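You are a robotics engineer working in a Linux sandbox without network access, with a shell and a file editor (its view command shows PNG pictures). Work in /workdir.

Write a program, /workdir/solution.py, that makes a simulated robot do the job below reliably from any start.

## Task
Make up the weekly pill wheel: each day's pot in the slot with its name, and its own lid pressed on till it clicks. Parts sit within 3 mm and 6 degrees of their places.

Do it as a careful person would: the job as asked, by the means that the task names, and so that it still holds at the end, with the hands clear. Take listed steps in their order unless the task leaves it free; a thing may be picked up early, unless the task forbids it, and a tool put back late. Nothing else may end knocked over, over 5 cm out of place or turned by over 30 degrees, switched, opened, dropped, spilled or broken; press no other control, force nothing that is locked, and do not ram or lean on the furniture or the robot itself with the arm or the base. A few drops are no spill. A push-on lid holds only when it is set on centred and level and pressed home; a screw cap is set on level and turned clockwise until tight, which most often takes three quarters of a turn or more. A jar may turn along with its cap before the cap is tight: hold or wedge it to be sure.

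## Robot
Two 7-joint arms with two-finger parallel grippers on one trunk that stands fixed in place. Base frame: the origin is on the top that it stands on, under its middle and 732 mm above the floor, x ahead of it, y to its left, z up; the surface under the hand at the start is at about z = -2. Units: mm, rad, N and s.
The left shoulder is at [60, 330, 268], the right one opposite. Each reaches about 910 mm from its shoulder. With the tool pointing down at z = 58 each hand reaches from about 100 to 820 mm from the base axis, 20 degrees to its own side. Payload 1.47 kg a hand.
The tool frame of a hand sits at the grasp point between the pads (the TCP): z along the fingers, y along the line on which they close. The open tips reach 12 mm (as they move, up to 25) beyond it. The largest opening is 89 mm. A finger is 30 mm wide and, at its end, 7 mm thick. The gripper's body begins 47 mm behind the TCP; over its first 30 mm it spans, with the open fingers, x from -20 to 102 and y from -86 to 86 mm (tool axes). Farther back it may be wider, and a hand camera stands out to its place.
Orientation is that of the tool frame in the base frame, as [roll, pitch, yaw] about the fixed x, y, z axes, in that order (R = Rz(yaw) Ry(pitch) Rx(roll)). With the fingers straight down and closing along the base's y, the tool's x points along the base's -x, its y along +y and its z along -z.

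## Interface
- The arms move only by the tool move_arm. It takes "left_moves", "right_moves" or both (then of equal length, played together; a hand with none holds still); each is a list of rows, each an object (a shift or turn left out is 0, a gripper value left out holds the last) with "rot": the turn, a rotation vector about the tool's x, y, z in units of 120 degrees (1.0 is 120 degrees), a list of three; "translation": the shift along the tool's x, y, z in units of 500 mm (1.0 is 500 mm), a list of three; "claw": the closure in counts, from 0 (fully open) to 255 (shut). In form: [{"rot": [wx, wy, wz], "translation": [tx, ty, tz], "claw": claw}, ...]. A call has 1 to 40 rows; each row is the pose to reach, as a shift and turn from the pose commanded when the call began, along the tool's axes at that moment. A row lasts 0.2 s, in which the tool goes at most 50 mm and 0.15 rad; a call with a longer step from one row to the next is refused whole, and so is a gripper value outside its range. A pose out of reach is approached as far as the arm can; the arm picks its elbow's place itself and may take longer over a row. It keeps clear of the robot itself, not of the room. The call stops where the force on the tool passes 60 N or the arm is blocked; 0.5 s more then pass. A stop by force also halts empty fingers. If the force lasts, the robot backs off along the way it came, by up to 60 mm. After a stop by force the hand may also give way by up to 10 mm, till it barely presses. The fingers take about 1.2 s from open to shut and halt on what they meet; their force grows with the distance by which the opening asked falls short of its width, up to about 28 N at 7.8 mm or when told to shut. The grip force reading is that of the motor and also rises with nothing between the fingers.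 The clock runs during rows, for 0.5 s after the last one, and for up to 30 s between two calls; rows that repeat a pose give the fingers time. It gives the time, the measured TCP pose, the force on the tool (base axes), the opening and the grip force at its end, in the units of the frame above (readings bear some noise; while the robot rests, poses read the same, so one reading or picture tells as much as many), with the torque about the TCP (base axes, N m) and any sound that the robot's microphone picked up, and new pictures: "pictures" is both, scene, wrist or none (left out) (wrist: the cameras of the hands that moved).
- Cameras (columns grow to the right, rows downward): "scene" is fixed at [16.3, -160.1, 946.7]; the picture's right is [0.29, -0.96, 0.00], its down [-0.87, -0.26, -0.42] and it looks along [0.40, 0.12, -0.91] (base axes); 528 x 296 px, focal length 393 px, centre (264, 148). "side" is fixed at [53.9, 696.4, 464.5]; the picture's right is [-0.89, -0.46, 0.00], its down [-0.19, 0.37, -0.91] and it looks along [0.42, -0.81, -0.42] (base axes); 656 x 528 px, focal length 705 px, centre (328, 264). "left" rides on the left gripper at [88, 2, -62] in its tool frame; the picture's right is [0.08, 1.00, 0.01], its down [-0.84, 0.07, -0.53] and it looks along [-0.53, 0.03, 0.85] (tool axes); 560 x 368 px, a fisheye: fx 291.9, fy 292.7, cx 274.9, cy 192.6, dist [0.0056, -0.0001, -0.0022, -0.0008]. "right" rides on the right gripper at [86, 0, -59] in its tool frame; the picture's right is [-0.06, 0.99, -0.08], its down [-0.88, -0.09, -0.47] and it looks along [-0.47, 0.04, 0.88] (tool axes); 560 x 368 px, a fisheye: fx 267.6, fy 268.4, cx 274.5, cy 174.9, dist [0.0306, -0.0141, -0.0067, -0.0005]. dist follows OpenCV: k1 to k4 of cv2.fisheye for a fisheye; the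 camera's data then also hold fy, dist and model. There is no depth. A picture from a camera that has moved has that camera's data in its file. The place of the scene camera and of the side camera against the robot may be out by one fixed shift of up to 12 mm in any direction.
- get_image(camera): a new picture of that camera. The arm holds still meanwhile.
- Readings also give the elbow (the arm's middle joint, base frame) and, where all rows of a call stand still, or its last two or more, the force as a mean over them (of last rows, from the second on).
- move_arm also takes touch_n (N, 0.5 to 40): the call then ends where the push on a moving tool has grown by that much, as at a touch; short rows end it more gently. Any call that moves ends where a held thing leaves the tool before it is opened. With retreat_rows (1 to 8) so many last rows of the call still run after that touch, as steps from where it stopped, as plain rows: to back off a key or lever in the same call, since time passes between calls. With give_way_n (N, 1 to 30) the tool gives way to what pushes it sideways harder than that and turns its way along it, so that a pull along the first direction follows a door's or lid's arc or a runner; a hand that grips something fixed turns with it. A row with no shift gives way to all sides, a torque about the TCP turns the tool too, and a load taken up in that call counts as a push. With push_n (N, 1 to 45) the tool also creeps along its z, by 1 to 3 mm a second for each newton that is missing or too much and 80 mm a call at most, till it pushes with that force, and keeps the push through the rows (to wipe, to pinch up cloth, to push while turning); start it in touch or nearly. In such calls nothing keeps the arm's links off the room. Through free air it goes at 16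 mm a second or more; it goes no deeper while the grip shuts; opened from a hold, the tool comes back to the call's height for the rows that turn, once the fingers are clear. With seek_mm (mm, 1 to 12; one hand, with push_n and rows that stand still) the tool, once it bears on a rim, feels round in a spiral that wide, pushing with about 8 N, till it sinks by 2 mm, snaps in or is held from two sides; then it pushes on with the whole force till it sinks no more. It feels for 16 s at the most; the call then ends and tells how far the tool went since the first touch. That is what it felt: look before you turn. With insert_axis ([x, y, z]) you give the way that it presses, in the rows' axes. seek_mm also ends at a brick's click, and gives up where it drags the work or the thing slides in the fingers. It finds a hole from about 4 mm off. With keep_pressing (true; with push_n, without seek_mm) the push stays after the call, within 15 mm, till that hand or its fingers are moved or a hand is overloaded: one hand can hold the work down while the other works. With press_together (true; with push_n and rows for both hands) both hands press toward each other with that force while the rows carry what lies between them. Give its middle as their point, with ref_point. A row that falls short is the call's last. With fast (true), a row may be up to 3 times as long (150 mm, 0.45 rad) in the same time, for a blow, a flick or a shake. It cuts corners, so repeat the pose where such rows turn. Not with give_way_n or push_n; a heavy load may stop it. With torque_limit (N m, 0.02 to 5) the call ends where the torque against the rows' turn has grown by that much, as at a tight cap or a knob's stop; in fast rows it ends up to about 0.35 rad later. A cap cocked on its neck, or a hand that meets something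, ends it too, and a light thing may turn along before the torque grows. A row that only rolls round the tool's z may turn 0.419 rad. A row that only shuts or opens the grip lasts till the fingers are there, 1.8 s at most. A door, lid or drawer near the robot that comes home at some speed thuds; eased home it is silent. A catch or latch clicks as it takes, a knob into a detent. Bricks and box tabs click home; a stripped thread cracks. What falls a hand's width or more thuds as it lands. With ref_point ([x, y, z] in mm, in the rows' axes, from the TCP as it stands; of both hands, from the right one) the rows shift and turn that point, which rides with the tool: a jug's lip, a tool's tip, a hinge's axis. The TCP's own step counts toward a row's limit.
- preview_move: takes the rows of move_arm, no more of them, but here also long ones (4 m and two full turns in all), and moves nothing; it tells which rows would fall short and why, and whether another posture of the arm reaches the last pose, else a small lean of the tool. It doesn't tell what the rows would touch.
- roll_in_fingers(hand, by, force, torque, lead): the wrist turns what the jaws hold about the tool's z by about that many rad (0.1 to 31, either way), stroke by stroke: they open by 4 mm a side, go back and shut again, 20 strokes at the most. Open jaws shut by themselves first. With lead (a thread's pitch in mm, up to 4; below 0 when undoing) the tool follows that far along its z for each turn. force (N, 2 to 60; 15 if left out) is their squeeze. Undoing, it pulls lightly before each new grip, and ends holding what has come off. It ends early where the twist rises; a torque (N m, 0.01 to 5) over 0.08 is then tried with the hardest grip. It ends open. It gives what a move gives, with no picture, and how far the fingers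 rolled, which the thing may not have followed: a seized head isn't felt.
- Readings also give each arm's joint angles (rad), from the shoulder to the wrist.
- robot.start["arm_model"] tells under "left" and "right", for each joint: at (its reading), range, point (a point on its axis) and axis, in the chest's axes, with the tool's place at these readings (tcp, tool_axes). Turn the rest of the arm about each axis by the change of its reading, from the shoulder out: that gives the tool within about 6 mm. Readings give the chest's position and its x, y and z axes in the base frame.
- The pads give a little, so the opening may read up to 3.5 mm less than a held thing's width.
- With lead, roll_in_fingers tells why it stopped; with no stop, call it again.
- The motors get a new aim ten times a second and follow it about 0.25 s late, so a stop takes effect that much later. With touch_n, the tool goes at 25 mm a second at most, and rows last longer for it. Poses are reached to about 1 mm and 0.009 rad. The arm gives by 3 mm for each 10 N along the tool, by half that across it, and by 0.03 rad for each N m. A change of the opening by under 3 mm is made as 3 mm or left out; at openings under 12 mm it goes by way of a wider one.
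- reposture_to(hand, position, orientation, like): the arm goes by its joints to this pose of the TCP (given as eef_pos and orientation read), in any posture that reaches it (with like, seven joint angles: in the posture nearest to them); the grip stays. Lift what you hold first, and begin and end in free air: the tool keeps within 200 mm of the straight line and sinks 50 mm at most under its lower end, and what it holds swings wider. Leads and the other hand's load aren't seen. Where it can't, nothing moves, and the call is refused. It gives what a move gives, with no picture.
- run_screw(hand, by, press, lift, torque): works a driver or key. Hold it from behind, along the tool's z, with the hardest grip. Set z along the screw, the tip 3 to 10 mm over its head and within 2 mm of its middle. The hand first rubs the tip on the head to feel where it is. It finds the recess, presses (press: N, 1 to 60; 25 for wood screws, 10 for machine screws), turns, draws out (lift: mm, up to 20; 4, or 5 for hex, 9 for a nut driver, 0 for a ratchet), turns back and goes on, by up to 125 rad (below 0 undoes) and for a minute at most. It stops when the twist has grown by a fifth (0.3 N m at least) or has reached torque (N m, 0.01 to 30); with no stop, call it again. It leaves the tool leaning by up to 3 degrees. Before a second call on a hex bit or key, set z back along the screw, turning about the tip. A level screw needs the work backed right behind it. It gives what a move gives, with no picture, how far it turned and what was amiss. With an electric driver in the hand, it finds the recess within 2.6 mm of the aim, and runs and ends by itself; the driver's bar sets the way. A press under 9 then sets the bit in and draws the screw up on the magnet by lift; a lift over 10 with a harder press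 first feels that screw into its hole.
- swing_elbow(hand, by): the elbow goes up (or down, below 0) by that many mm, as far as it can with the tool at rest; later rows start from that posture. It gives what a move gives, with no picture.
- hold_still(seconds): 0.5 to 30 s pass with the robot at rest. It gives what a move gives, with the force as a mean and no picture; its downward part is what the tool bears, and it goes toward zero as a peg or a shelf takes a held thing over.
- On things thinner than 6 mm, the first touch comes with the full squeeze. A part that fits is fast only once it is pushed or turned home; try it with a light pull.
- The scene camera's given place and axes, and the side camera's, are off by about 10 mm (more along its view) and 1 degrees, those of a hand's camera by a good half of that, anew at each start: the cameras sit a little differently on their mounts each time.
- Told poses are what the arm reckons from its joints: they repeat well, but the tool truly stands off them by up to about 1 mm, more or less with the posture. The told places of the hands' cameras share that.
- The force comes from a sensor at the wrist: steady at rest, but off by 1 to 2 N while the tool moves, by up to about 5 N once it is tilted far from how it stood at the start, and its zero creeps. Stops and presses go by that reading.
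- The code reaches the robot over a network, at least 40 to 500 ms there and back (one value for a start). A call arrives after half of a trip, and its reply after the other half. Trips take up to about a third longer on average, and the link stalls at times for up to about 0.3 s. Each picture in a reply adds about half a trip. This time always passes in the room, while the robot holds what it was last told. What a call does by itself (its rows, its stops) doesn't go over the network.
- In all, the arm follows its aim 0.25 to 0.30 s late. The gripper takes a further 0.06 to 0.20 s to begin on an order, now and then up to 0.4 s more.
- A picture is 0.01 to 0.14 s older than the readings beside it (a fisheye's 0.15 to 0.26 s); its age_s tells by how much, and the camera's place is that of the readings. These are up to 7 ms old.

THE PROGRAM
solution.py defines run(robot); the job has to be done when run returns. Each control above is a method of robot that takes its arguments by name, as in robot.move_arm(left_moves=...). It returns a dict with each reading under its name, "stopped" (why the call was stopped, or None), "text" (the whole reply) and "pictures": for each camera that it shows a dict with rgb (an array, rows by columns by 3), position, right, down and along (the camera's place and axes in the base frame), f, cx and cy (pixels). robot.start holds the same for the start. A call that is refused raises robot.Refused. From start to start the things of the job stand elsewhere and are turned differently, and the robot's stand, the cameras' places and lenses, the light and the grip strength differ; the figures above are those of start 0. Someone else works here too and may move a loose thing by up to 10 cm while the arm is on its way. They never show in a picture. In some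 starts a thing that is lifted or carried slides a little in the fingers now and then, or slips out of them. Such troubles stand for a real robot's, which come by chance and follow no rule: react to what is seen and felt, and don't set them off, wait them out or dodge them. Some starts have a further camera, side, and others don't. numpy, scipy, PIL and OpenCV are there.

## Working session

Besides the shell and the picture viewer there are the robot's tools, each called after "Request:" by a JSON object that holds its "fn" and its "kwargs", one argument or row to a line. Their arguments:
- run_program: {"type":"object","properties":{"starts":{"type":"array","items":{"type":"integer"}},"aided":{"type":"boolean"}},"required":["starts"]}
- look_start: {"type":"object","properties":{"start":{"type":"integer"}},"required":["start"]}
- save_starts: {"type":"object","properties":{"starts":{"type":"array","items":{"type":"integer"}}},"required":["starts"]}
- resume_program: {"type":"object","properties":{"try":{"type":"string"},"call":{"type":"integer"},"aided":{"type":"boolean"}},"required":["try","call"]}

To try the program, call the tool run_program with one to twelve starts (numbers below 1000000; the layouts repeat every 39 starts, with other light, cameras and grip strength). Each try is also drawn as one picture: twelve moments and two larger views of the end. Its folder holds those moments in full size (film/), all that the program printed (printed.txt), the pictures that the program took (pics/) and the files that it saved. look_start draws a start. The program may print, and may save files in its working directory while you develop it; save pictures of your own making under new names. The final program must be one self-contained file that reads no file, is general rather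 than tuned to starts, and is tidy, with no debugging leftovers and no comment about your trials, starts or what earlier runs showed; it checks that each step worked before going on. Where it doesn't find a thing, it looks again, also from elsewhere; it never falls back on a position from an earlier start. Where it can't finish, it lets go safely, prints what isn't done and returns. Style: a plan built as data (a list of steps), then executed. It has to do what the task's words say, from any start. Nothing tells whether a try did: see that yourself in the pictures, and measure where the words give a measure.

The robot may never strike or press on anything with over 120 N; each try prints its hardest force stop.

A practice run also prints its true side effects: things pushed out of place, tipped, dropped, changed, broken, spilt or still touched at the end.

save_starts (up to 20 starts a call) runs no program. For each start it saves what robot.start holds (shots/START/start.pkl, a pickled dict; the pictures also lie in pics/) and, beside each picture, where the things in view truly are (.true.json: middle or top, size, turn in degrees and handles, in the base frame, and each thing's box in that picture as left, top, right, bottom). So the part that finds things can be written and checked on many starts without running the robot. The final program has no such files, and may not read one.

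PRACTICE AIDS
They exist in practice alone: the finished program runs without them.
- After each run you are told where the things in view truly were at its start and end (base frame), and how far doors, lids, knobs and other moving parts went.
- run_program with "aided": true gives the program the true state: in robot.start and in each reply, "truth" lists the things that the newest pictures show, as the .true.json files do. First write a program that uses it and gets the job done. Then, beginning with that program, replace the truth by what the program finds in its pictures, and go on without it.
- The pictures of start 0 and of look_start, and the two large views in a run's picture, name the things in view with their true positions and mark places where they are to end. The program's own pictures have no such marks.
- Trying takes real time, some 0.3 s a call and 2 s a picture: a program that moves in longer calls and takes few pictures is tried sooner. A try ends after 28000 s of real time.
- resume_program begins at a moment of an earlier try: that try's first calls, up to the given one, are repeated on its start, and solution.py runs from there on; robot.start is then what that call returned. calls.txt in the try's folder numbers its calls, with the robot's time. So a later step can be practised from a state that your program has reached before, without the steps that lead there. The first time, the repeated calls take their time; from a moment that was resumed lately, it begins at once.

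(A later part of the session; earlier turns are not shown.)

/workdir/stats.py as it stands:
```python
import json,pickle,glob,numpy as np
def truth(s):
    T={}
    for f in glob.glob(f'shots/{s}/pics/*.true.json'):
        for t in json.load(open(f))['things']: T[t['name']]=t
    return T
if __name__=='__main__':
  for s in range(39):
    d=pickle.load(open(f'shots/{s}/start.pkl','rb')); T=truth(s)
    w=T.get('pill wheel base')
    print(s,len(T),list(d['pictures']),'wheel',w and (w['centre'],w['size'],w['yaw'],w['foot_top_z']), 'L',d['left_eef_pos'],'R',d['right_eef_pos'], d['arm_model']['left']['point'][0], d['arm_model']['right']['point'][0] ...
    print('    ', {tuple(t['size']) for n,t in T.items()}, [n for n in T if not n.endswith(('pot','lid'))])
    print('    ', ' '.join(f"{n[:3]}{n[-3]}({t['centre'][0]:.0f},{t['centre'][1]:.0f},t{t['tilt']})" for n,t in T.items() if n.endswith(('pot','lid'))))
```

View /workdir/v/c0.png

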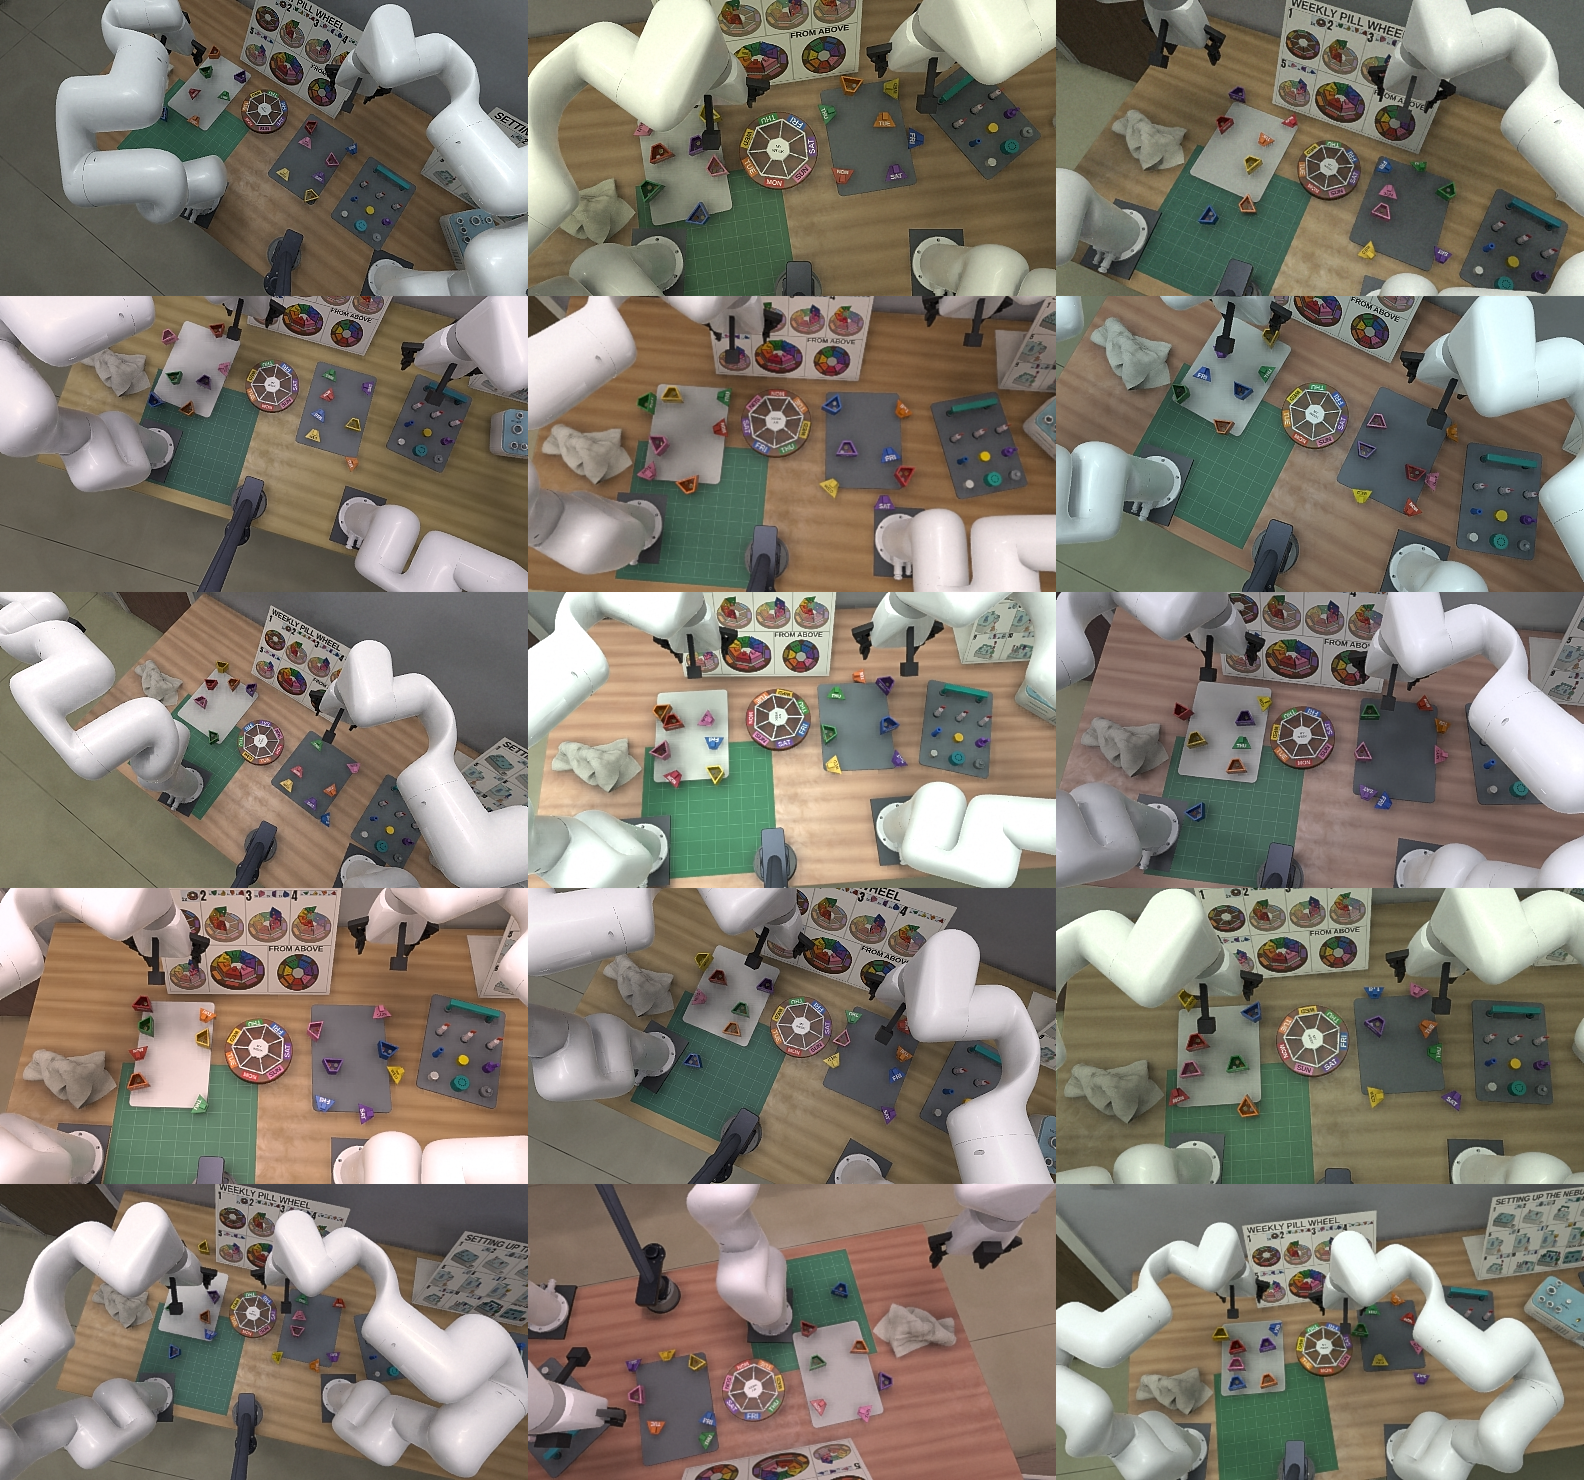

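View /workdir/v/c1.png

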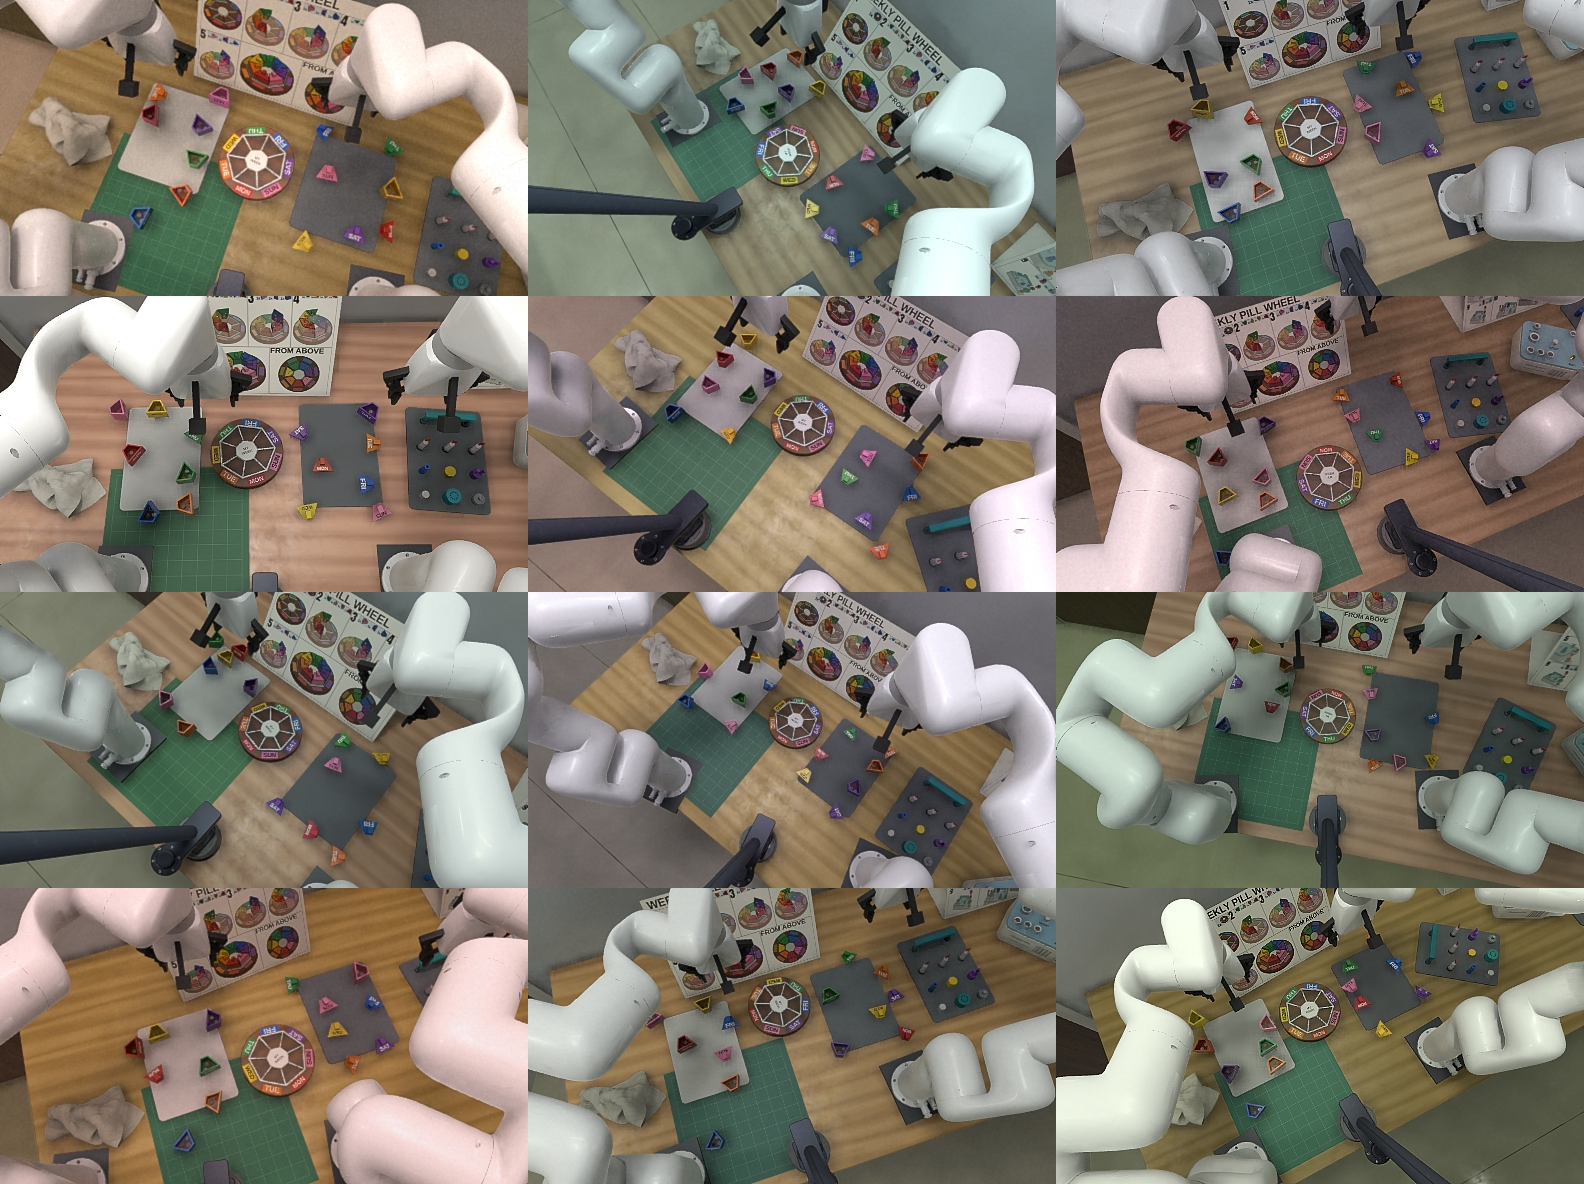

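```bash
cd /workdir; python3 - <<'E'
from stats import *
for s in range(39):
    d=pickle.load(open(f'shots/{s}/start.pkl','rb')); T=truth(s)
    w=T.get('pill wheel base')
    P={n:t for n,t in T.items() if n.endswith((' pot',' lid'))}
    near=[]
    for n,t in P.items():
        c=np.array(t['centre'][:2]); r=min(np.linalg.norm(c-[60,330]),np.linalg.norm(c-[60,-330]))
        if r<200: near.append(f"{n[:3]}{n[-3]}:{r:.0f}@{c[0]:.0f},{c[1]:.0f}y{t['yaw']:.0f}")
    C=np.array([t['centre'][:2] for t in P.values()]); D=np.linalg.norm(C[:,None]-C[None],axis=2)+np.eye(len(C))*999
    tl=[f"{n[-3]}{t['tilt']}" for n,t in P.items() if t['tilt']>2]
    print(s,len(P),len(d['pictures']),w['centre'],w['size'][0],w['yaw'],'mind %.0f'%D.min(),'dw %.0f'%(np.linalg.norm(C-w['centre'][:2],axis=1).min()-w['size'][0]/2),'x',C[:,0].min(),C[:,0].max(),'y',C[:,1].min(),C[:,1].max(),' '.join(tl),'|',' '.join(near))
for s in range(39):
    T=truth(s)
    for n,t in T.items():
        if not n.endswith((' pot',' lid','base')): print(s,{k:v for k,v in t.items() if k!='box'})
E
```

```text
0 14 4 [364.0, -32.0, 15.0] 180.0 -81.0 mind 70 dw 62 x 150.0 503.0 y -367.0 291.0 p12 p14 l14 | frip:126@150,242y75 satl:182@240,-360y-127
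1 14 4 [310.0, 55.0, 7.0] 175.0 -109.0 mind 66 dw 47 x 153.0 478.0 y -281.0 352.0 p12 l29 | frip:158@217,347y-175 sunl:125@156,-250y-42
2 14 4 [367.0, -89.0, 13.0] 168.0 -25.0 mind 68 dw 75 x 155.0 530.0 y -420.0 240.0 p12 l25 | thup:192@252,-331y78 tuel:158@205,-394y-57 satl:121@155,-255y-136
3 14 4 [348.0, 48.0, 13.0] 172.0 -89.0 mind 51 dw 62 x 183.0 464.0 y -301.0 380.0 p10 p15 p11 | frip:148@207,348y17 satl:200@234,-232y-92 sunl:157@183,-233y96
4 14 4 [357.0, 63.0, 7.0] 176.0 -108.0 mind 66 dw 52 x 165.0 551.0 y -265.0 381.0 p13 l19 | tuel:164@165,-204y-35 satl:182@230,-265y176
5 14 4 [396.0, 39.0, 16.0] 180.0 15.0 mind 70 dw 52 x 154.0 520.0 y -306.0 370.0 l16 l15 l22 | frip:112@154,269y-87 tuel:181@210,-229y27 satl:157@215,-306y26
6 14 4 [209.0, 86.0, 17.0] 190.0 155.0 mind 64 dw 73 x 178.0 451.0 y -268.0 397.0 l12 | tuep:155@195,253y-78 frip:118@178,335y-106 sunp:186@243,363y-105 satl:180@179,-195y89
7 14 4 [376.0, 83.0, 12.0] 167.0 -76.0 mind 58 dw 69 x 206.0 532.0 y -214.0 428.0 l16 | 
8 14 4 [382.0, 112.0, 9.0] 168.0 -108.0 mind 67 dw 68 x 187.0 520.0 y -217.0 439.0 p12 p15 p12 l15 | frip:130@187,360y-7 fril:194@218,-217y41
9 14 4 [328.0, -150.0, 11.0] 167.0 -103.0 mind 51 dw 60 x 101.0 519.0 y -457.0 166.0 p11 p16 l13 | fril:165@205,-408y-118 satl:113@101,-435y62
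10 14 4 [359.0, 82.0, 15.0] 181.0 -106.0 mind 56 dw 63 x 144.0 574.0 y -248.0 405.0 p11 l16 | fril:182@144,-168y93
11 14 4 [382.0, 79.0, 15.0] 174.0 -113.0 mind 60 dw 62 x 162.0 540.0 y -223.0 389.0 l17 | monl:148@162,-223y-129
12 14 4 [433.0, 259.0, 14.0] 174.0 -118.0 mind 58 dw 75 x 208.0 579.0 y -90.0 600.0 l15 | 
13 14 4 [327.0, 47.0, 18.0] 191.0 -97.0 mind 73 dw 61 x 169.0 487.0 y -292.0 375.0  | thup:174@233,351y-43 frip:149@169,229y145
14 14 4 [373.0, -109.0, 9.0] 167.0 -109.0 mind 60 dw 67 x 163.0 524.0 y -431.0 210.0 p12 l17 l18 l14 | wedl:149@192,-261y150
15 14 4 [362.0, 46.0, 10.0] 168.0 -85.0 mind 66 dw 81 x 200.0 475.0 y -263.0 407.0 p13 p11 | tuep:160@206,265y148 frip:147@200,376y64 tuel:168@214,-263y-141
16 14 4 [343.0, -3.0, 18.0] 186.0 90.0 mind 61 dw 57 x 150.0 410.0 y -336.0 345.0 p15 p12 l15 | monp:162@222,-333y-28 tuep:165@167,205y110 satl:98@150,-290y-88 sunl:134@193,315y136
17 14 4 [339.0, 16.0, 8.0] 167.0 -102.0 mind 49 dw 68 x 185.0 495.0 y -322.0 348.0 l24 l20 l18 | monl:144@194,-277y61
18 14 4 [320.0, 159.0, 16.0] 173.0 0.0 mind 62 dw 85 x 172.0 530.0 y -184.0 441.0 p14 l19 | frip:148@175,423y-39
19 14 4 [385.0, -36.0, 11.0] 184.0 176.0 mind 45 dw 57 x 237.0 506.0 y -359.0 289.0 l11 l16 | monl:196@240,252y-135 satl:180@238,-355y32
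20 14 4 [352.0, 11.0, 16.0] 169.0 -76.0 mind 50 dw 58 x 114.0 495.0 y -348.0 339.0 p11 l24 l15 l18 | frip:114@114,230y129 fril:191@217,-221y156
21 14 4 [346.0, -80.0, 13.0] 173.0 -104.0 mind 58 dw 59 x 197.0 470.0 y -429.0 231.0 l12 l18 | fril:177@215,-245y76 satl:140@199,-348y-170
22 14 4 [338.0, 8.0, 10.0] 176.0 -76.0 mind 56 dw 36 x 104.0 488.0 y -323.0 356.0 p14 | frip:118@104,220y-71 satl:191@251,-323y-134
23 14 4 [371.0, 62.0, 11.0] 182.0 -156.0 mind 68 dw 71 x 201.0 509.0 y -283.0 384.0 p13 p10 l15 l17 l13 | tuep:183@201,214y36 monl:176@227,384y-68 satl:182@236,-283y-129
24 14 4 [359.0, -15.0, 15.0] 178.0 -107.0 mind 65 dw 71 x 168.0 619.0 y -341.0 291.0 p13 l19 l27 | frip:169@216,264y-179 tuel:141@168,-239y3 satl:141@200,-312y96
25 14 4 [278.0, 292.0, 8.0] 171.0 -63.0 mind 53 dw 53 x -25.0 409.0 y -50.0 651.0 l22 l14 | monp:116@107,436y-111 thup:192@200,461y110
26 14 4 [382.0, -82.0, 15.0] 186.0 -86.0 mind 60 dw 43 x 263.0 562.0 y -392.0 257.0  | 
27 14 4 [336.0, 4.0, 17.0] 190.0 -103.0 mind 66 dw 55 x 150.0 487.0 y -336.0 294.0 p12 p16 l16 l23 | frip:119@150,252y-13 monl:173@233,-336y3 satl:167@212,-262y-97
28 14 4 [256.0, 51.0, 17.0] 195.0 74.0 mind 75 dw 56 x 200.0 466.0 y -296.0 354.0 l14 | frip:148@200,281y-13
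29 14 4 [326.0, 5.0, 17.0] 194.0 -76.0 mind 72 dw 56 x 158.0 471.0 y -347.0 345.0 p10 p15 l23 | frip:129@158,246y101 satl:144@197,-287y27
30 14 4 [367.0, 45.0, 15.0] 184.0 -71.0 mind 72 dw 49 x 212.0 487.0 y -278.0 382.0 p15 p9 l15 l17 | frip:163@212,272y152 sunl:167@218,-277y-67
31 14 4 [390.0, -39.0, 11.0] 172.0 -72.0 mind 78 dw 79 x 190.0 504.0 y -393.0 259.0 p9 l13 | frip:152@190,252y-5
32 14 4 [213.0, 108.0, 11.0] 185.0 74.0 mind 59 dw 90 x 121.0 446.0 y -229.0 445.0 p9 l13 | tuep:165@221,293y-80 frip:130@121,445y62 satl:170@182,-211y78
33 14 4 [340.0, 52.0, 8.0] 178.0 -103.0 mind 47 dw 61 x 190.0 484.0 y -310.0 374.0 p17 p10 l14 l12 l12 l18 | tuep:160@190,237y110 sunp:161@221,342y-132 monl:184@196,-206y-164 tuel:135@190,-293y-150
34 14 4 [385.0, 58.0, 16.0] 176.0 -99.0 mind 74 dw 43 x 172.0 620.0 y -251.0 413.0 p15 p15 l15 | satl:196@172,-169y48
35 14 4 [311.0, -8.0, 14.0] 170.0 67.0 mind 66 dw 64 x 160.0 552.0 y -328.0 306.0 p14 l17 l21 | sunp:156@165,-215y-173 wedl:112@171,-317y-149
36 14 4 [305.0, -170.0, 16.0] 190.0 -57.0 mind 73 dw 84 x 126.0 522.0 y -449.0 193.0 p13 l20 l20 | 
37 14 4 [405.0, -67.0, 9.0] 181.0 -177.0 mind 72 dw 55 x 107.0 503.0 y -395.0 286.0 l16 l12 l12 | frip:122@107,217y138 monl:141@195,-372y59
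38 14 4 [358.0, -52.0, 12.0] 192.0 -99.0 mind 60 dw 44 x 177.0 509.0 y -393.0 278.0 p8 p12 l11 l11 l19 | frip:149@177,238y49 wedl:176@191,-213y13 satl:181@230,-393y30
0 {'name': 'grey lid board', 'centre': [365.0, -245.0, 1.0], 'size': [192.0, 251.0, 6.0], 'yaw': -93.0, 'tilt': 0, 'foot_top_z': [-2.0, 4.0]}
1 {'name': 'pill wheel leaflet', 'centre': [553.0, 5.0, 120.0], 'size': [412.0, 189.0, 260.0], 'yaw': -98.0, 'tilt': 0, 'foot_top_z': [-10.0, 250.0]}
2 {'name': 'pill wheel leaflet', 'centre': [619.0, -138.0, 121.0], 'size': [392.0, 180.0, 248.0], 'yaw': -102.0, 'tilt': 0, 'foot_top_z': [-3.0, 245.0]}
3 {'name': 'pill wheel leaflet', 'centre': [622.0, 114.0, 124.0], 'size': [402.0, 184.0, 254.0], 'yaw': -89.0, 'tilt': 0, 'foot_top_z': [-3.0, 251.0]}
4 {'name': 'grey lid board', 'centre': [302.0, -161.0, -6.0], 'size': [203.0, 270.0, 6.0], 'yaw': -104.0, 'tilt': 0, 'foot_top_z': [-9.0, -3.0]}
5 {'name': 'white pot board', 'centre': [366.0, 258.0, 2.0], 'size': [213.0, 262.0, 6.0], 'yaw': -92.0, 'tilt': 0, 'foot_top_z': [-1.0, 6.0]}
6 {'name': 'pill wheel leaflet', 'centre': [574.0, 87.0, 138.0], 'size': [439.0, 201.0, 277.0], 'yaw': -90.0, 'tilt': 0, 'foot_top_z': [0.0, 277.0]}
7 {'name': 'white pot board', 'centre': [402.0, 331.0, -1.0], 'size': [204.0, 271.0, 6.0], 'yaw': -97.0, 'tilt': 0, 'foot_top_z': [-4.0, 2.0]}
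8 {'name': 'pill wheel leaflet', 'centre': [651.0, 32.0, 116.0], 'size': [391.0, 179.0, 247.0], 'yaw': -98.0, 'tilt': 0, 'foot_top_z': [-7.0, 240.0]}
9 {'name': 'carrying handle', 'centre': [282.0, -663.0, 25.0], 'size': [127.0, 18.0, 47.0], 'yaw': -95.0, 'tilt': 0, 'foot_top_z': [1.0, 48.0]}
10 {'name': 'white pot board', 'centre': [419.0, 302.0, 1.0], 'size': [193.0, 280.0, 6.0], 'yaw': -104.0, 'tilt': 0, 'foot_top_z': [-2.0, 4.0]}
11 {'name': 'white pot board', 'centre': [424.0, 301.0, 2.0], 'size': [215.0, 292.0, 6.0], 'yaw': -102.0, 'tilt': 0, 'foot_top_z': [-1.0, 4.0]}
12 {'name': 'white pot board', 'centre': [435.0, 489.0, 1.0], 'size': [190.0, 289.0, 6.0], 'yaw': -102.0, 'tilt': 0, 'foot_top_z': [-2.0, 3.0]}
13 {'name': 'grey lid board', 'centre': [365.0, -173.0, 3.0], 'size': [194.0, 271.0, 6.0], 'yaw': -81.0, 'tilt': 0, 'foot_top_z': [0.0, 6.0]}
14 {'name': 'pill wheel leaflet', 'centre': [608.0, -120.0, 131.0], 'size': [437.0, 200.0, 276.0], 'yaw': -95.0, 'tilt': 0, 'foot_top_z': [-7.0, 269.0]}
15 {'name': 'pill wheel leaflet', 'centre': [632.0, -1.0, 118.0], 'size': [389.0, 179.0, 246.0], 'yaw': -88.0, 'tilt': 0, 'foot_top_z': [-5.0, 240.0]}
16 {'name': 'pill wheel leaflet', 'centre': [567.0, -24.0, 123.0], 'size': [391.0, 179.0, 247.0], 'yaw': -90.0, 'tilt': 0, 'foot_top_z': [0.0, 247.0]}
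17 {'name': 'white pot board', 'centre': [378.0, 251.0, -5.0], 'size': [201.0, 270.0, 6.0], 'yaw': -101.0, 'tilt': 0, 'foot_top_z': [-8.0, -2.0]}
18 {'name': 'muslin cloth', 'centre': [350.0, 632.0, 22.0], 'corners': [[267.0, 608.0, 28.0], [317.0, 525.0, 0.0], [434.0, 716.0, 7.0], [366.0, 754.0, 13.0]], 'top_z': 72.0, 'own_corners': [[372.0, 636.0, 0.0], [317.0, 525.0, 0.0], [411.0, 570.0, 0.0], [372.0, 755.0, 0.0]], 'lies_open': 0.25}
19 {'name': 'pill wheel leaflet', 'centre': [628.0, 9.0, 128.0], 'size': [427.0, 196.0, 270.0], 'yaw': -94.0, 'tilt': 0, 'foot_top_z': [-7.0, 263.0]}
20 {'name': 'grey lid board', 'centre': [365.0, -234.0, 3.0], 'size': [206.0, 267.0, 6.0], 'yaw': -87.0, 'tilt': 0, 'foot_top_z': [0.0, 6.0]}
21 {'name': 'pill wheel leaflet', 'centre': [610.0, -38.0, 135.0], 'size': [439.0, 201.0, 277.0], 'yaw': -88.0, 'tilt': 0, 'foot_top_z': [-3.0, 274.0]}
22 {'name': 'pill wheel leaflet', 'centre': [607.0, 28.0, 130.0], 'size': [432.0, 198.0, 273.0], 'yaw': -80.0, 'tilt': 0, 'foot_top_z': [-7.0, 266.0]}
23 {'name': 'white pot board', 'centre': [333.0, 295.0, -4.0], 'size': [205.0, 250.0, 6.0], 'yaw': -85.0, 'tilt': 0, 'foot_top_z': [-6.0, -1.0]}
24 {'name': 'pill wheel leaflet', 'centre': [619.0, -94.0, 131.0], 'size': [421.0, 193.0, 266.0], 'yaw': -102.0, 'tilt': 0, 'foot_top_z': [-2.0, 264.0]}
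25 {'name': 'grey lid board', 'centre': [326.0, 81.0, -5.0], 'size': [197.0, 274.0, 6.0], 'yaw': -77.0, 'tilt': 0, 'foot_top_z': [-8.0, -1.0]}
26 {'name': 'white pot board', 'centre': [358.0, 151.0, 0.0], 'size': [203.0, 250.0, 6.0], 'yaw': -85.0, 'tilt': 0, 'foot_top_z': [-3.0, 3.0]}
27 {'name': 'pill wheel leaflet', 'centre': [610.0, -13.0, 137.0], 'size': [439.0, 201.0, 277.0], 'yaw': -98.0, 'tilt': 0, 'foot_top_z': [-1.0, 276.0]}
28 {'name': 'grey lid board', 'centre': [362.0, -169.0, 1.0], 'size': [214.0, 279.0, 6.0], 'yaw': -86.0, 'tilt': 0, 'foot_top_z': [-1.0, 4.0]}
29 {'name': 'pill wheel leaflet', 'centre': [597.0, -48.0, 122.0], 'size': [390.0, 179.0, 247.0], 'yaw': -84.0, 'tilt': 0, 'foot_top_z': [-1.0, 245.0]}
30 {'name': 'saline vial', 'centre': [383.0, -399.0, 32.0], 'size': [13.0, 13.0, 59.0], 'yaw': -95.0, 'tilt': 0, 'foot_top_z': [3.0, 62.0]}
31 {'name': 'grey lid board', 'centre': [386.0, -264.0, -2.0], 'size': [192.0, 251.0, 6.0], 'yaw': -85.0, 'tilt': 0, 'foot_top_z': [-5.0, 1.0]}
32 {'name': 'pill wheel leaflet', 'centre': [591.0, 108.0, 121.0], 'size': [403.0, 185.0, 255.0], 'yaw': -92.0, 'tilt': 0, 'foot_top_z': [-6.0, 248.0]}
33 {'name': 'grey lid board', 'centre': [334.0, -191.0, -6.0], 'size': [197.0, 262.0, 6.0], 'yaw': -90.0, 'tilt': 0, 'foot_top_z': [-9.0, -3.0]}
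34 {'name': 'white pot board', 'centre': [422.0, 294.0, 3.0], 'size': [197.0, 263.0, 6.0], 'yaw': -103.0, 'tilt': 0, 'foot_top_z': [0.0, 6.0]}
35 {'name': 'pill wheel leaflet', 'centre': [629.0, -18.0, 127.0], 'size': [410.0, 188.0, 259.0], 'yaw': -102.0, 'tilt': 0, 'foot_top_z': [-3.0, 257.0]}
36 {'name': 'pill wheel leaflet', 'centre': [645.0, -98.0, 121.0], 'size': [390.0, 179.0, 246.0], 'yaw': -72.0, 'tilt': 0, 'foot_top_z': [-2.0, 244.0]}
37 {'name': 'pill wheel leaflet', 'centre': [619.0, -34.0, 125.0], 'size': [423.0, 194.0, 267.0], 'yaw': -93.0, 'tilt': 0, 'foot_top_z': [-8.0, 259.0]}
38 {'name': 'white pot board', 'centre': [363.0, 165.0, -3.0], 'size': [205.0, 252.0, 6.0], 'yaw': -94.0, 'tilt': 0, 'foot_top_z': [-6.0, 0.0]}
```

```bash
cd /workdir; mkdir -p dev; pip list 2>/dev/null | head -40; which gcc g++ cc; cat > dev/lib0.py <<'E'
import math, pickle, time
import numpy as np, cv2
from scipy.spatial.transform import Rotation as Rot

def down(h):
    c,s=math.cos(h),math.sin(h)
    return np.array([[c,s,0],[s,-c,0],[0,0,-1.]])
def wrap(a): return (a+math.pi)%(2*math.pi)-math.pi
class Arm:
    def __init__(s,robot,name,log):
        s.robot=robot; s.name=name; s.r=robot.start; s.log=log
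    @property
    def p(s): return np.array(s.r[s.name+'_eef_pos'],float)
    @property
    def R(s): return Rot.from_euler('xyz',s.r[s.name+'_orientation']).as_matrix()
    @property
    def q(s): return np.array(s.r[s.name+'_joint angles'])
    def rows(s,p,R,claw=None,step=40,astep=0.13):
        p0,R0=s.p,s.R
        h0=math.atan2(R0[1,0],R0[0,0]); h1=math.atan2(R[1,0],R[0,0])
        sh=np.array([60,330 if s.name=='left' else -330]); sg=1 if s.name=='left' else -1
        a0=math.atan2(p0[1]-sh[1],p0[0]-sh[0]); a1=math.atan2(p[1]-sh[1],p[0]-sh[0])
        dh=wrap(h1-h0); qe=sg*s.q[6]+dh-(a1-a0)
        if qe>math.pi: dh-=2*math.pi
        if qe<-math.pi: dh+=2*math.pi
        rest=Rot.from_matrix((Rot.from_rotvec([0,0,dh]).as_matrix()@R0).T@R).as_rotvec()
        n=max(1,math.ceil(np.linalg.norm(p-p0)/step),math.ceil((abs(dh)+np.linalg.norm(rest))/astep))
        return [(p0+(p-p0)*t,Rot.from_rotvec([0,0,dh*t]).as_matrix()@R0@Rot.from_rotvec(rest*t).as_matrix()) for t in np.arange(1,n+1)/n]
    def enc(s,poses,claw=None):
        p0,R0=s.p,s.R; out=[]
        for p,R in poses:
            d={'rot':(Rot.from_matrix(R0.T@R).as_rotvec()/math.radians(120)).tolist(),'translation':(R0.T@(p-p0)/500).tolist()}
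            if claw is not None: d['claw']=claw
            out.append(d)
        return out
    def go(s,p,R=None,claw=None,step=40,hold=0,**kw):
        p=np.array(p,float); R=s.R if R is None else R
        poses=s.rows(p,R,step=step); poses+= [poses[-1]]*hold
        while poses:
            s.r=s.robot.move_arm(**{s.name+'_moves':s.enc(poses[:38],claw)},**kw); poses=poses[38:]
            if s.r['stopped']: break
        print(s.name,'go',p.round(1),'err',(s.p-p).round(2),(Rot.from_matrix(s.R@R.T).as_rotvec()*57.3).round(2),'F',s.r[s.name+'_force'],'w',s.r[s.name+'_grip_width'],s.r[s.name+'_grip_force'],'q',s.q.round(2),'t',s.r['clock'],s.r['stopped'])
        return s.r
    def snap(s,tag='',cam=None):
        cam=cam or s.name
        r=s.robot.get_image(camera=cam)
        s.log.append(dict(tag=tag,cam=cam,hand=s.name,reply=dict(r),last={k:v for k,v in s.r.items() if k!='pictures'}))
        return r
E
cat dev/lib0.py > solution.py; cat >> solution.py <<'E'
def run(robot):
    log=[]
    try:
        T={t['name']:t for t in robot.start['truth']} if isinstance(robot.start['truth'],list) else None
        print(type(robot.start['truth']), str(robot.start['truth'])[:600])
        if T is None:
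            T={}
            for v in robot.start['truth'].values():
                for t in (v['things'] if isinstance(v,dict) else v): T[t['name']]=t
        L=Arm(robot,'left',log); Rr=Arm(robot,'right',log)
        Rr.go([330,-420,280],down(2.4))
        w=np.array(T['pill wheel base']['centre'])
        def look(A,c,h,z,off,tag):
            A.go(np.array([c[0]-off*math.cos(h),c[1]-off*math.sin(h),z]),down(h),hold=1)
            r=A.snap(tag); return r
        r=look(L,w,math.pi,200,0,'wheel'); print(r['text']); print(r.keys()); print(L.r['text'])
        look(L,w,math.pi,110,20,'wheel')
        look(L,w,-math.pi/2,110,20,'wheel')
        look(L,w,0,110,20,'wheel')
        look(L,w,math.pi/2,110,20,'wheel')
        look(L,w,math.pi/2,60,50,'wheel')
        look(L,w,math.pi/2,60,0,'wheel')
        L.snap('side','side')
        c=np.array(T['sunday pot']['centre'])
        L.go(L.p+[0,0,40])
        look(L,c,math.pi/2,70,80,'pot')
        look(L,c,math.pi/2,60,10,'pot')
        look(L,c,0,60,10,'pot')
        look(L,c,-math.pi/2,60,10,'pot')
        look(L,c,math.pi,60,10,'pot')
        L.snap('side','side')
        L.go([330,420,280],down(-2.4))
        Rr.r=L.r
        c=np.array(T['monday lid']['centre'])
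        look(Rr,c,math.pi,120,10,'lid')
        look(Rr,c,math.pi,50,10,'lid')
        look(Rr,c,math.pi/2,50,10,'lid')
        look(Rr,c,0,50,10,'lid')
        look(Rr,c,-math.pi/2,50,10,'lid')
        look(Rr,c,-math.pi/2,50,80,'lid')
        Rr.go([400,-210,80],down(-math.pi/2))
        for claw in (0,100,170,200,225,255):
            Rr.go([400,-210,40],down(-math.pi/2),claw=claw,hold=6)
            Rr.snap('claw%d'%claw)
            Rr.go([400,-210,10],down(-math.pi/2),step=1.0,touch_n=3)
            print(Rr.r['text'])
        Rr.go([400,-210,120],down(-math.pi/2))
        Rr.snap('side','side')
    finally:
        pickle.dump(log,open('log.pkl','wb'))
E
```

```text
which: no gcc in (/usr/local/sbin:/usr/local/bin:/usr/sbin:/usr/bin:/sbin:/bin)
which: no g++ in (/usr/local/sbin:/usr/local/bin:/usr/sbin:/usr/bin:/sbin:/bin)
which: no cc in (/usr/local/sbin:/usr/local/bin:/usr/sbin:/usr/bin:/sbin:/bin)
```

Request:
{"fn": "run_program", "kwargs": {
  "starts": [0],
  "aided": true
}}

```text
start 0: the program ran to its end; ended at 89 s after 62 calls; force stops 0; side effects: none; picture: runs/003_start0/film.png
truly, at the start (base frame, mm): pill wheel base middle [364.0, -32.0, 15.0], turned -81.0 degrees; monday pot middle [397.0, 291.0, 20.0], turned 90.0 degrees; tuesday pot middle [228.0, 106.0, 18.0], turned 13.0 degrees; wednesday pot middle [503.0, 254.0, 17.0], turned 76.0 degrees; thursday pot middle [464.0, 132.0, 20.0], turned -72.0 degrees; friday pot middle [150.0, 242.0, 14.0], turned 75.0 degrees; saturday pot middle [394.0, 153.0, 20.0], turned -79.0 degrees; sunday pot middle [333.0, 117.0, 20.0], turned -87.0 degrees; monday lid middle [336.0, -198.0, 15.0], turned -92.0 degrees; tuesday lid middle [348.0, -367.0, 9.0], turned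 2.0 degrees; wednesday lid middle [254.0, -158.0, 15.0], turned 24.0 degrees; thursday lid middle [487.0, -139.0, 11.0], turned -62.0 degrees; friday lid middle [325.0, -301.0, 15.0], turned 81.0 degrees; saturday lid middle [240.0, -360.0, 9.0], turned -127.0 degrees; sunday lid middle [448.0, -250.0, 15.0], turned -6.0 degrees; grey lid board middle [365.0, -245.0, 1.0], turned -93.0 degrees
truly, at the end (base frame, mm): pill wheel base middle [364.0, -32.0, 15.0], turned -81.0 degrees; monday pot middle [397.0, 291.0, 20.0], turned 90.0 degrees; tuesday pot middle [228.0, 106.0, 18.0], turned 13.0 degrees; wednesday pot middle [503.0, 254.0, 17.0], turned 76.0 degrees; thursday pot middle [464.0, 132.0, 20.0], turned -72.0 degrees; friday pot middle [150.0, 242.0, 14.0], turned 75.0 degrees; saturday pot middle [394.0, 153.0, 20.0], turned -79.0 degrees; sunday pot middle [333.0, 117.0, 20.0], turned -87.0 degrees; monday lid middle [336.0, -198.0, 15.0], turned -92.0 degrees; tuesday lid middle [348.0, -367.0, 9.0], turned 2.0 degrees; wednesday lid middle [254.0, -158.0, 15.0], turned 24.0 degrees; thursday lid middle [487.0, -139.0, 11.0], turned -62.0 degrees; friday lid middle [325.0, -301.0, 15.0], turned 81.0 degrees; saturday lid middle [240.0, -360.0, 9.0], turned -127.0 degrees; sunday lid middle [448.0, -250.0, 15.0], turned -6.0 degrees; grey lid board middle [365.0, -245.0, 1.0], turned -93.0 degrees
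tool got
clock: 82.1
left_eef_pos: [329.6, 420.6, 280.2]
left_orientation: [-3.141, 0.0, -2.4]
left_force: [-0.2, -0.5, 0.0]
left_wrist_torque: [0.07, -0.03, -0.01]
left_grip_width: 88.9
left_grip_force: 0.0
left_joint angles: [0.815, -1.047, -0.733, 2.424, -0.62, 1.616, -2.04]
left_elbow: [-74.9, 524.1, 448.0]
right_eef_pos: [400.4, -209.9, 28.9]
right_orientation: [3.136, 0.0, -1.565]
right_force: [-0.6, 0.2, 0.9]
right_wrist_torque: [-0.03, -0.05, -0.02]
right_grip_width: 10.8
right_grip_force: 0.1
right_joint angles: [0.489, 0.077, -0.147, 2.641, 0.03, 0.431, 1.881]
right_elbow: [129.1, -302.1, 556.1]
right joints allow a turn about the tool's z of: [1.222, -4.887]
chest position: [0.2, -0.0, 268.1]
chest axes: [[1.0, 0.0, 0.0], [0.0, 1.0, 0.0], [0.0, 0.0, 1.0]]
stopped in row 13 (right hand): the force on the tool changed by as much as was asked; the commanded pose now lies on the row's line, as far along as the tool got
right go [ 400. -210.   40.] err [-0.6 -0.4 -0.1] [ 0.11 -0.09 -0.18] F [-0.1, 0.0, 0.1] w 0.0 22.6 q [ 0.49  0.03 -0.15  2.65  0.01  0.46  1.9 ] t 84.1 None
right go [ 400. -210.   10.] err [ 0.   0.5 18. ] [ 0.11 -0.21 -0.18] F [0.3, 0.5, 0.7] w 0.0 23.3 q [ 0.49  0.08 -0.14  2.65  0.03  0.41  1.89] t 87.5 stopped in row 13 (right hand): the force on the tool changed by as much as was asked; the commanded pose now lies on the row's line, as far along as the tool got
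clock: 87.5
left_eef_pos: [329.6, 420.6, 280.2]
left_orientation: [-3.141, 0.0, -2.4]
left_force: [-0.2, -0.5, -0.1]
left_wrist_torque: [0.07, -0.02, 0.0]
left_grip_width: 88.9
left_grip_force: 0.1
left_joint angles: [0.815, -1.047, -0.733, 2.424, -0.62, 1.616, -2.04]
left_elbow: [-74.9, 524.1, 448.0]
right_eef_pos: [400.0, -209.5, 28.0]
right_orientation: [-3.138, 0.002, -1.574]
right_force: [0.3, 0.5, 0.7]
right_wrist_torque: [-0.03, -0.04, 0.0]
right_grip_width: 0.0
right_grip_force: 23.3
right_joint angles: [0.489, 0.075, -0.145, 2.649, 0.03, 0.414, 1.892]
right_elbow: [128.9, -302.1, 556.0]
right joints allow a turn about the tool's z of: [1.222, -5.061]
chest position: [0.2, -0.0, 268.1]
chest axes: [[1.0, 0.0, 0.0], [0.0, 1.0, 0.0], [0.0, 0.0, 1.0]]
stopped in row 13 (right hand): the force on the tool changed by as much as was asked; the commanded pose now lies on the row's line, as far along as the tool got
right go [ 400. -210.  120.] err [ 0.  -0.3  0.1] [ 0.11  0.03 -0.13] F [0.2, 0.0, 0.2] w 0.0 23.3 q [ 0.48 -0.2  -0.14  2.59 -0.04  0.75  1.94] t 88.7 None
```

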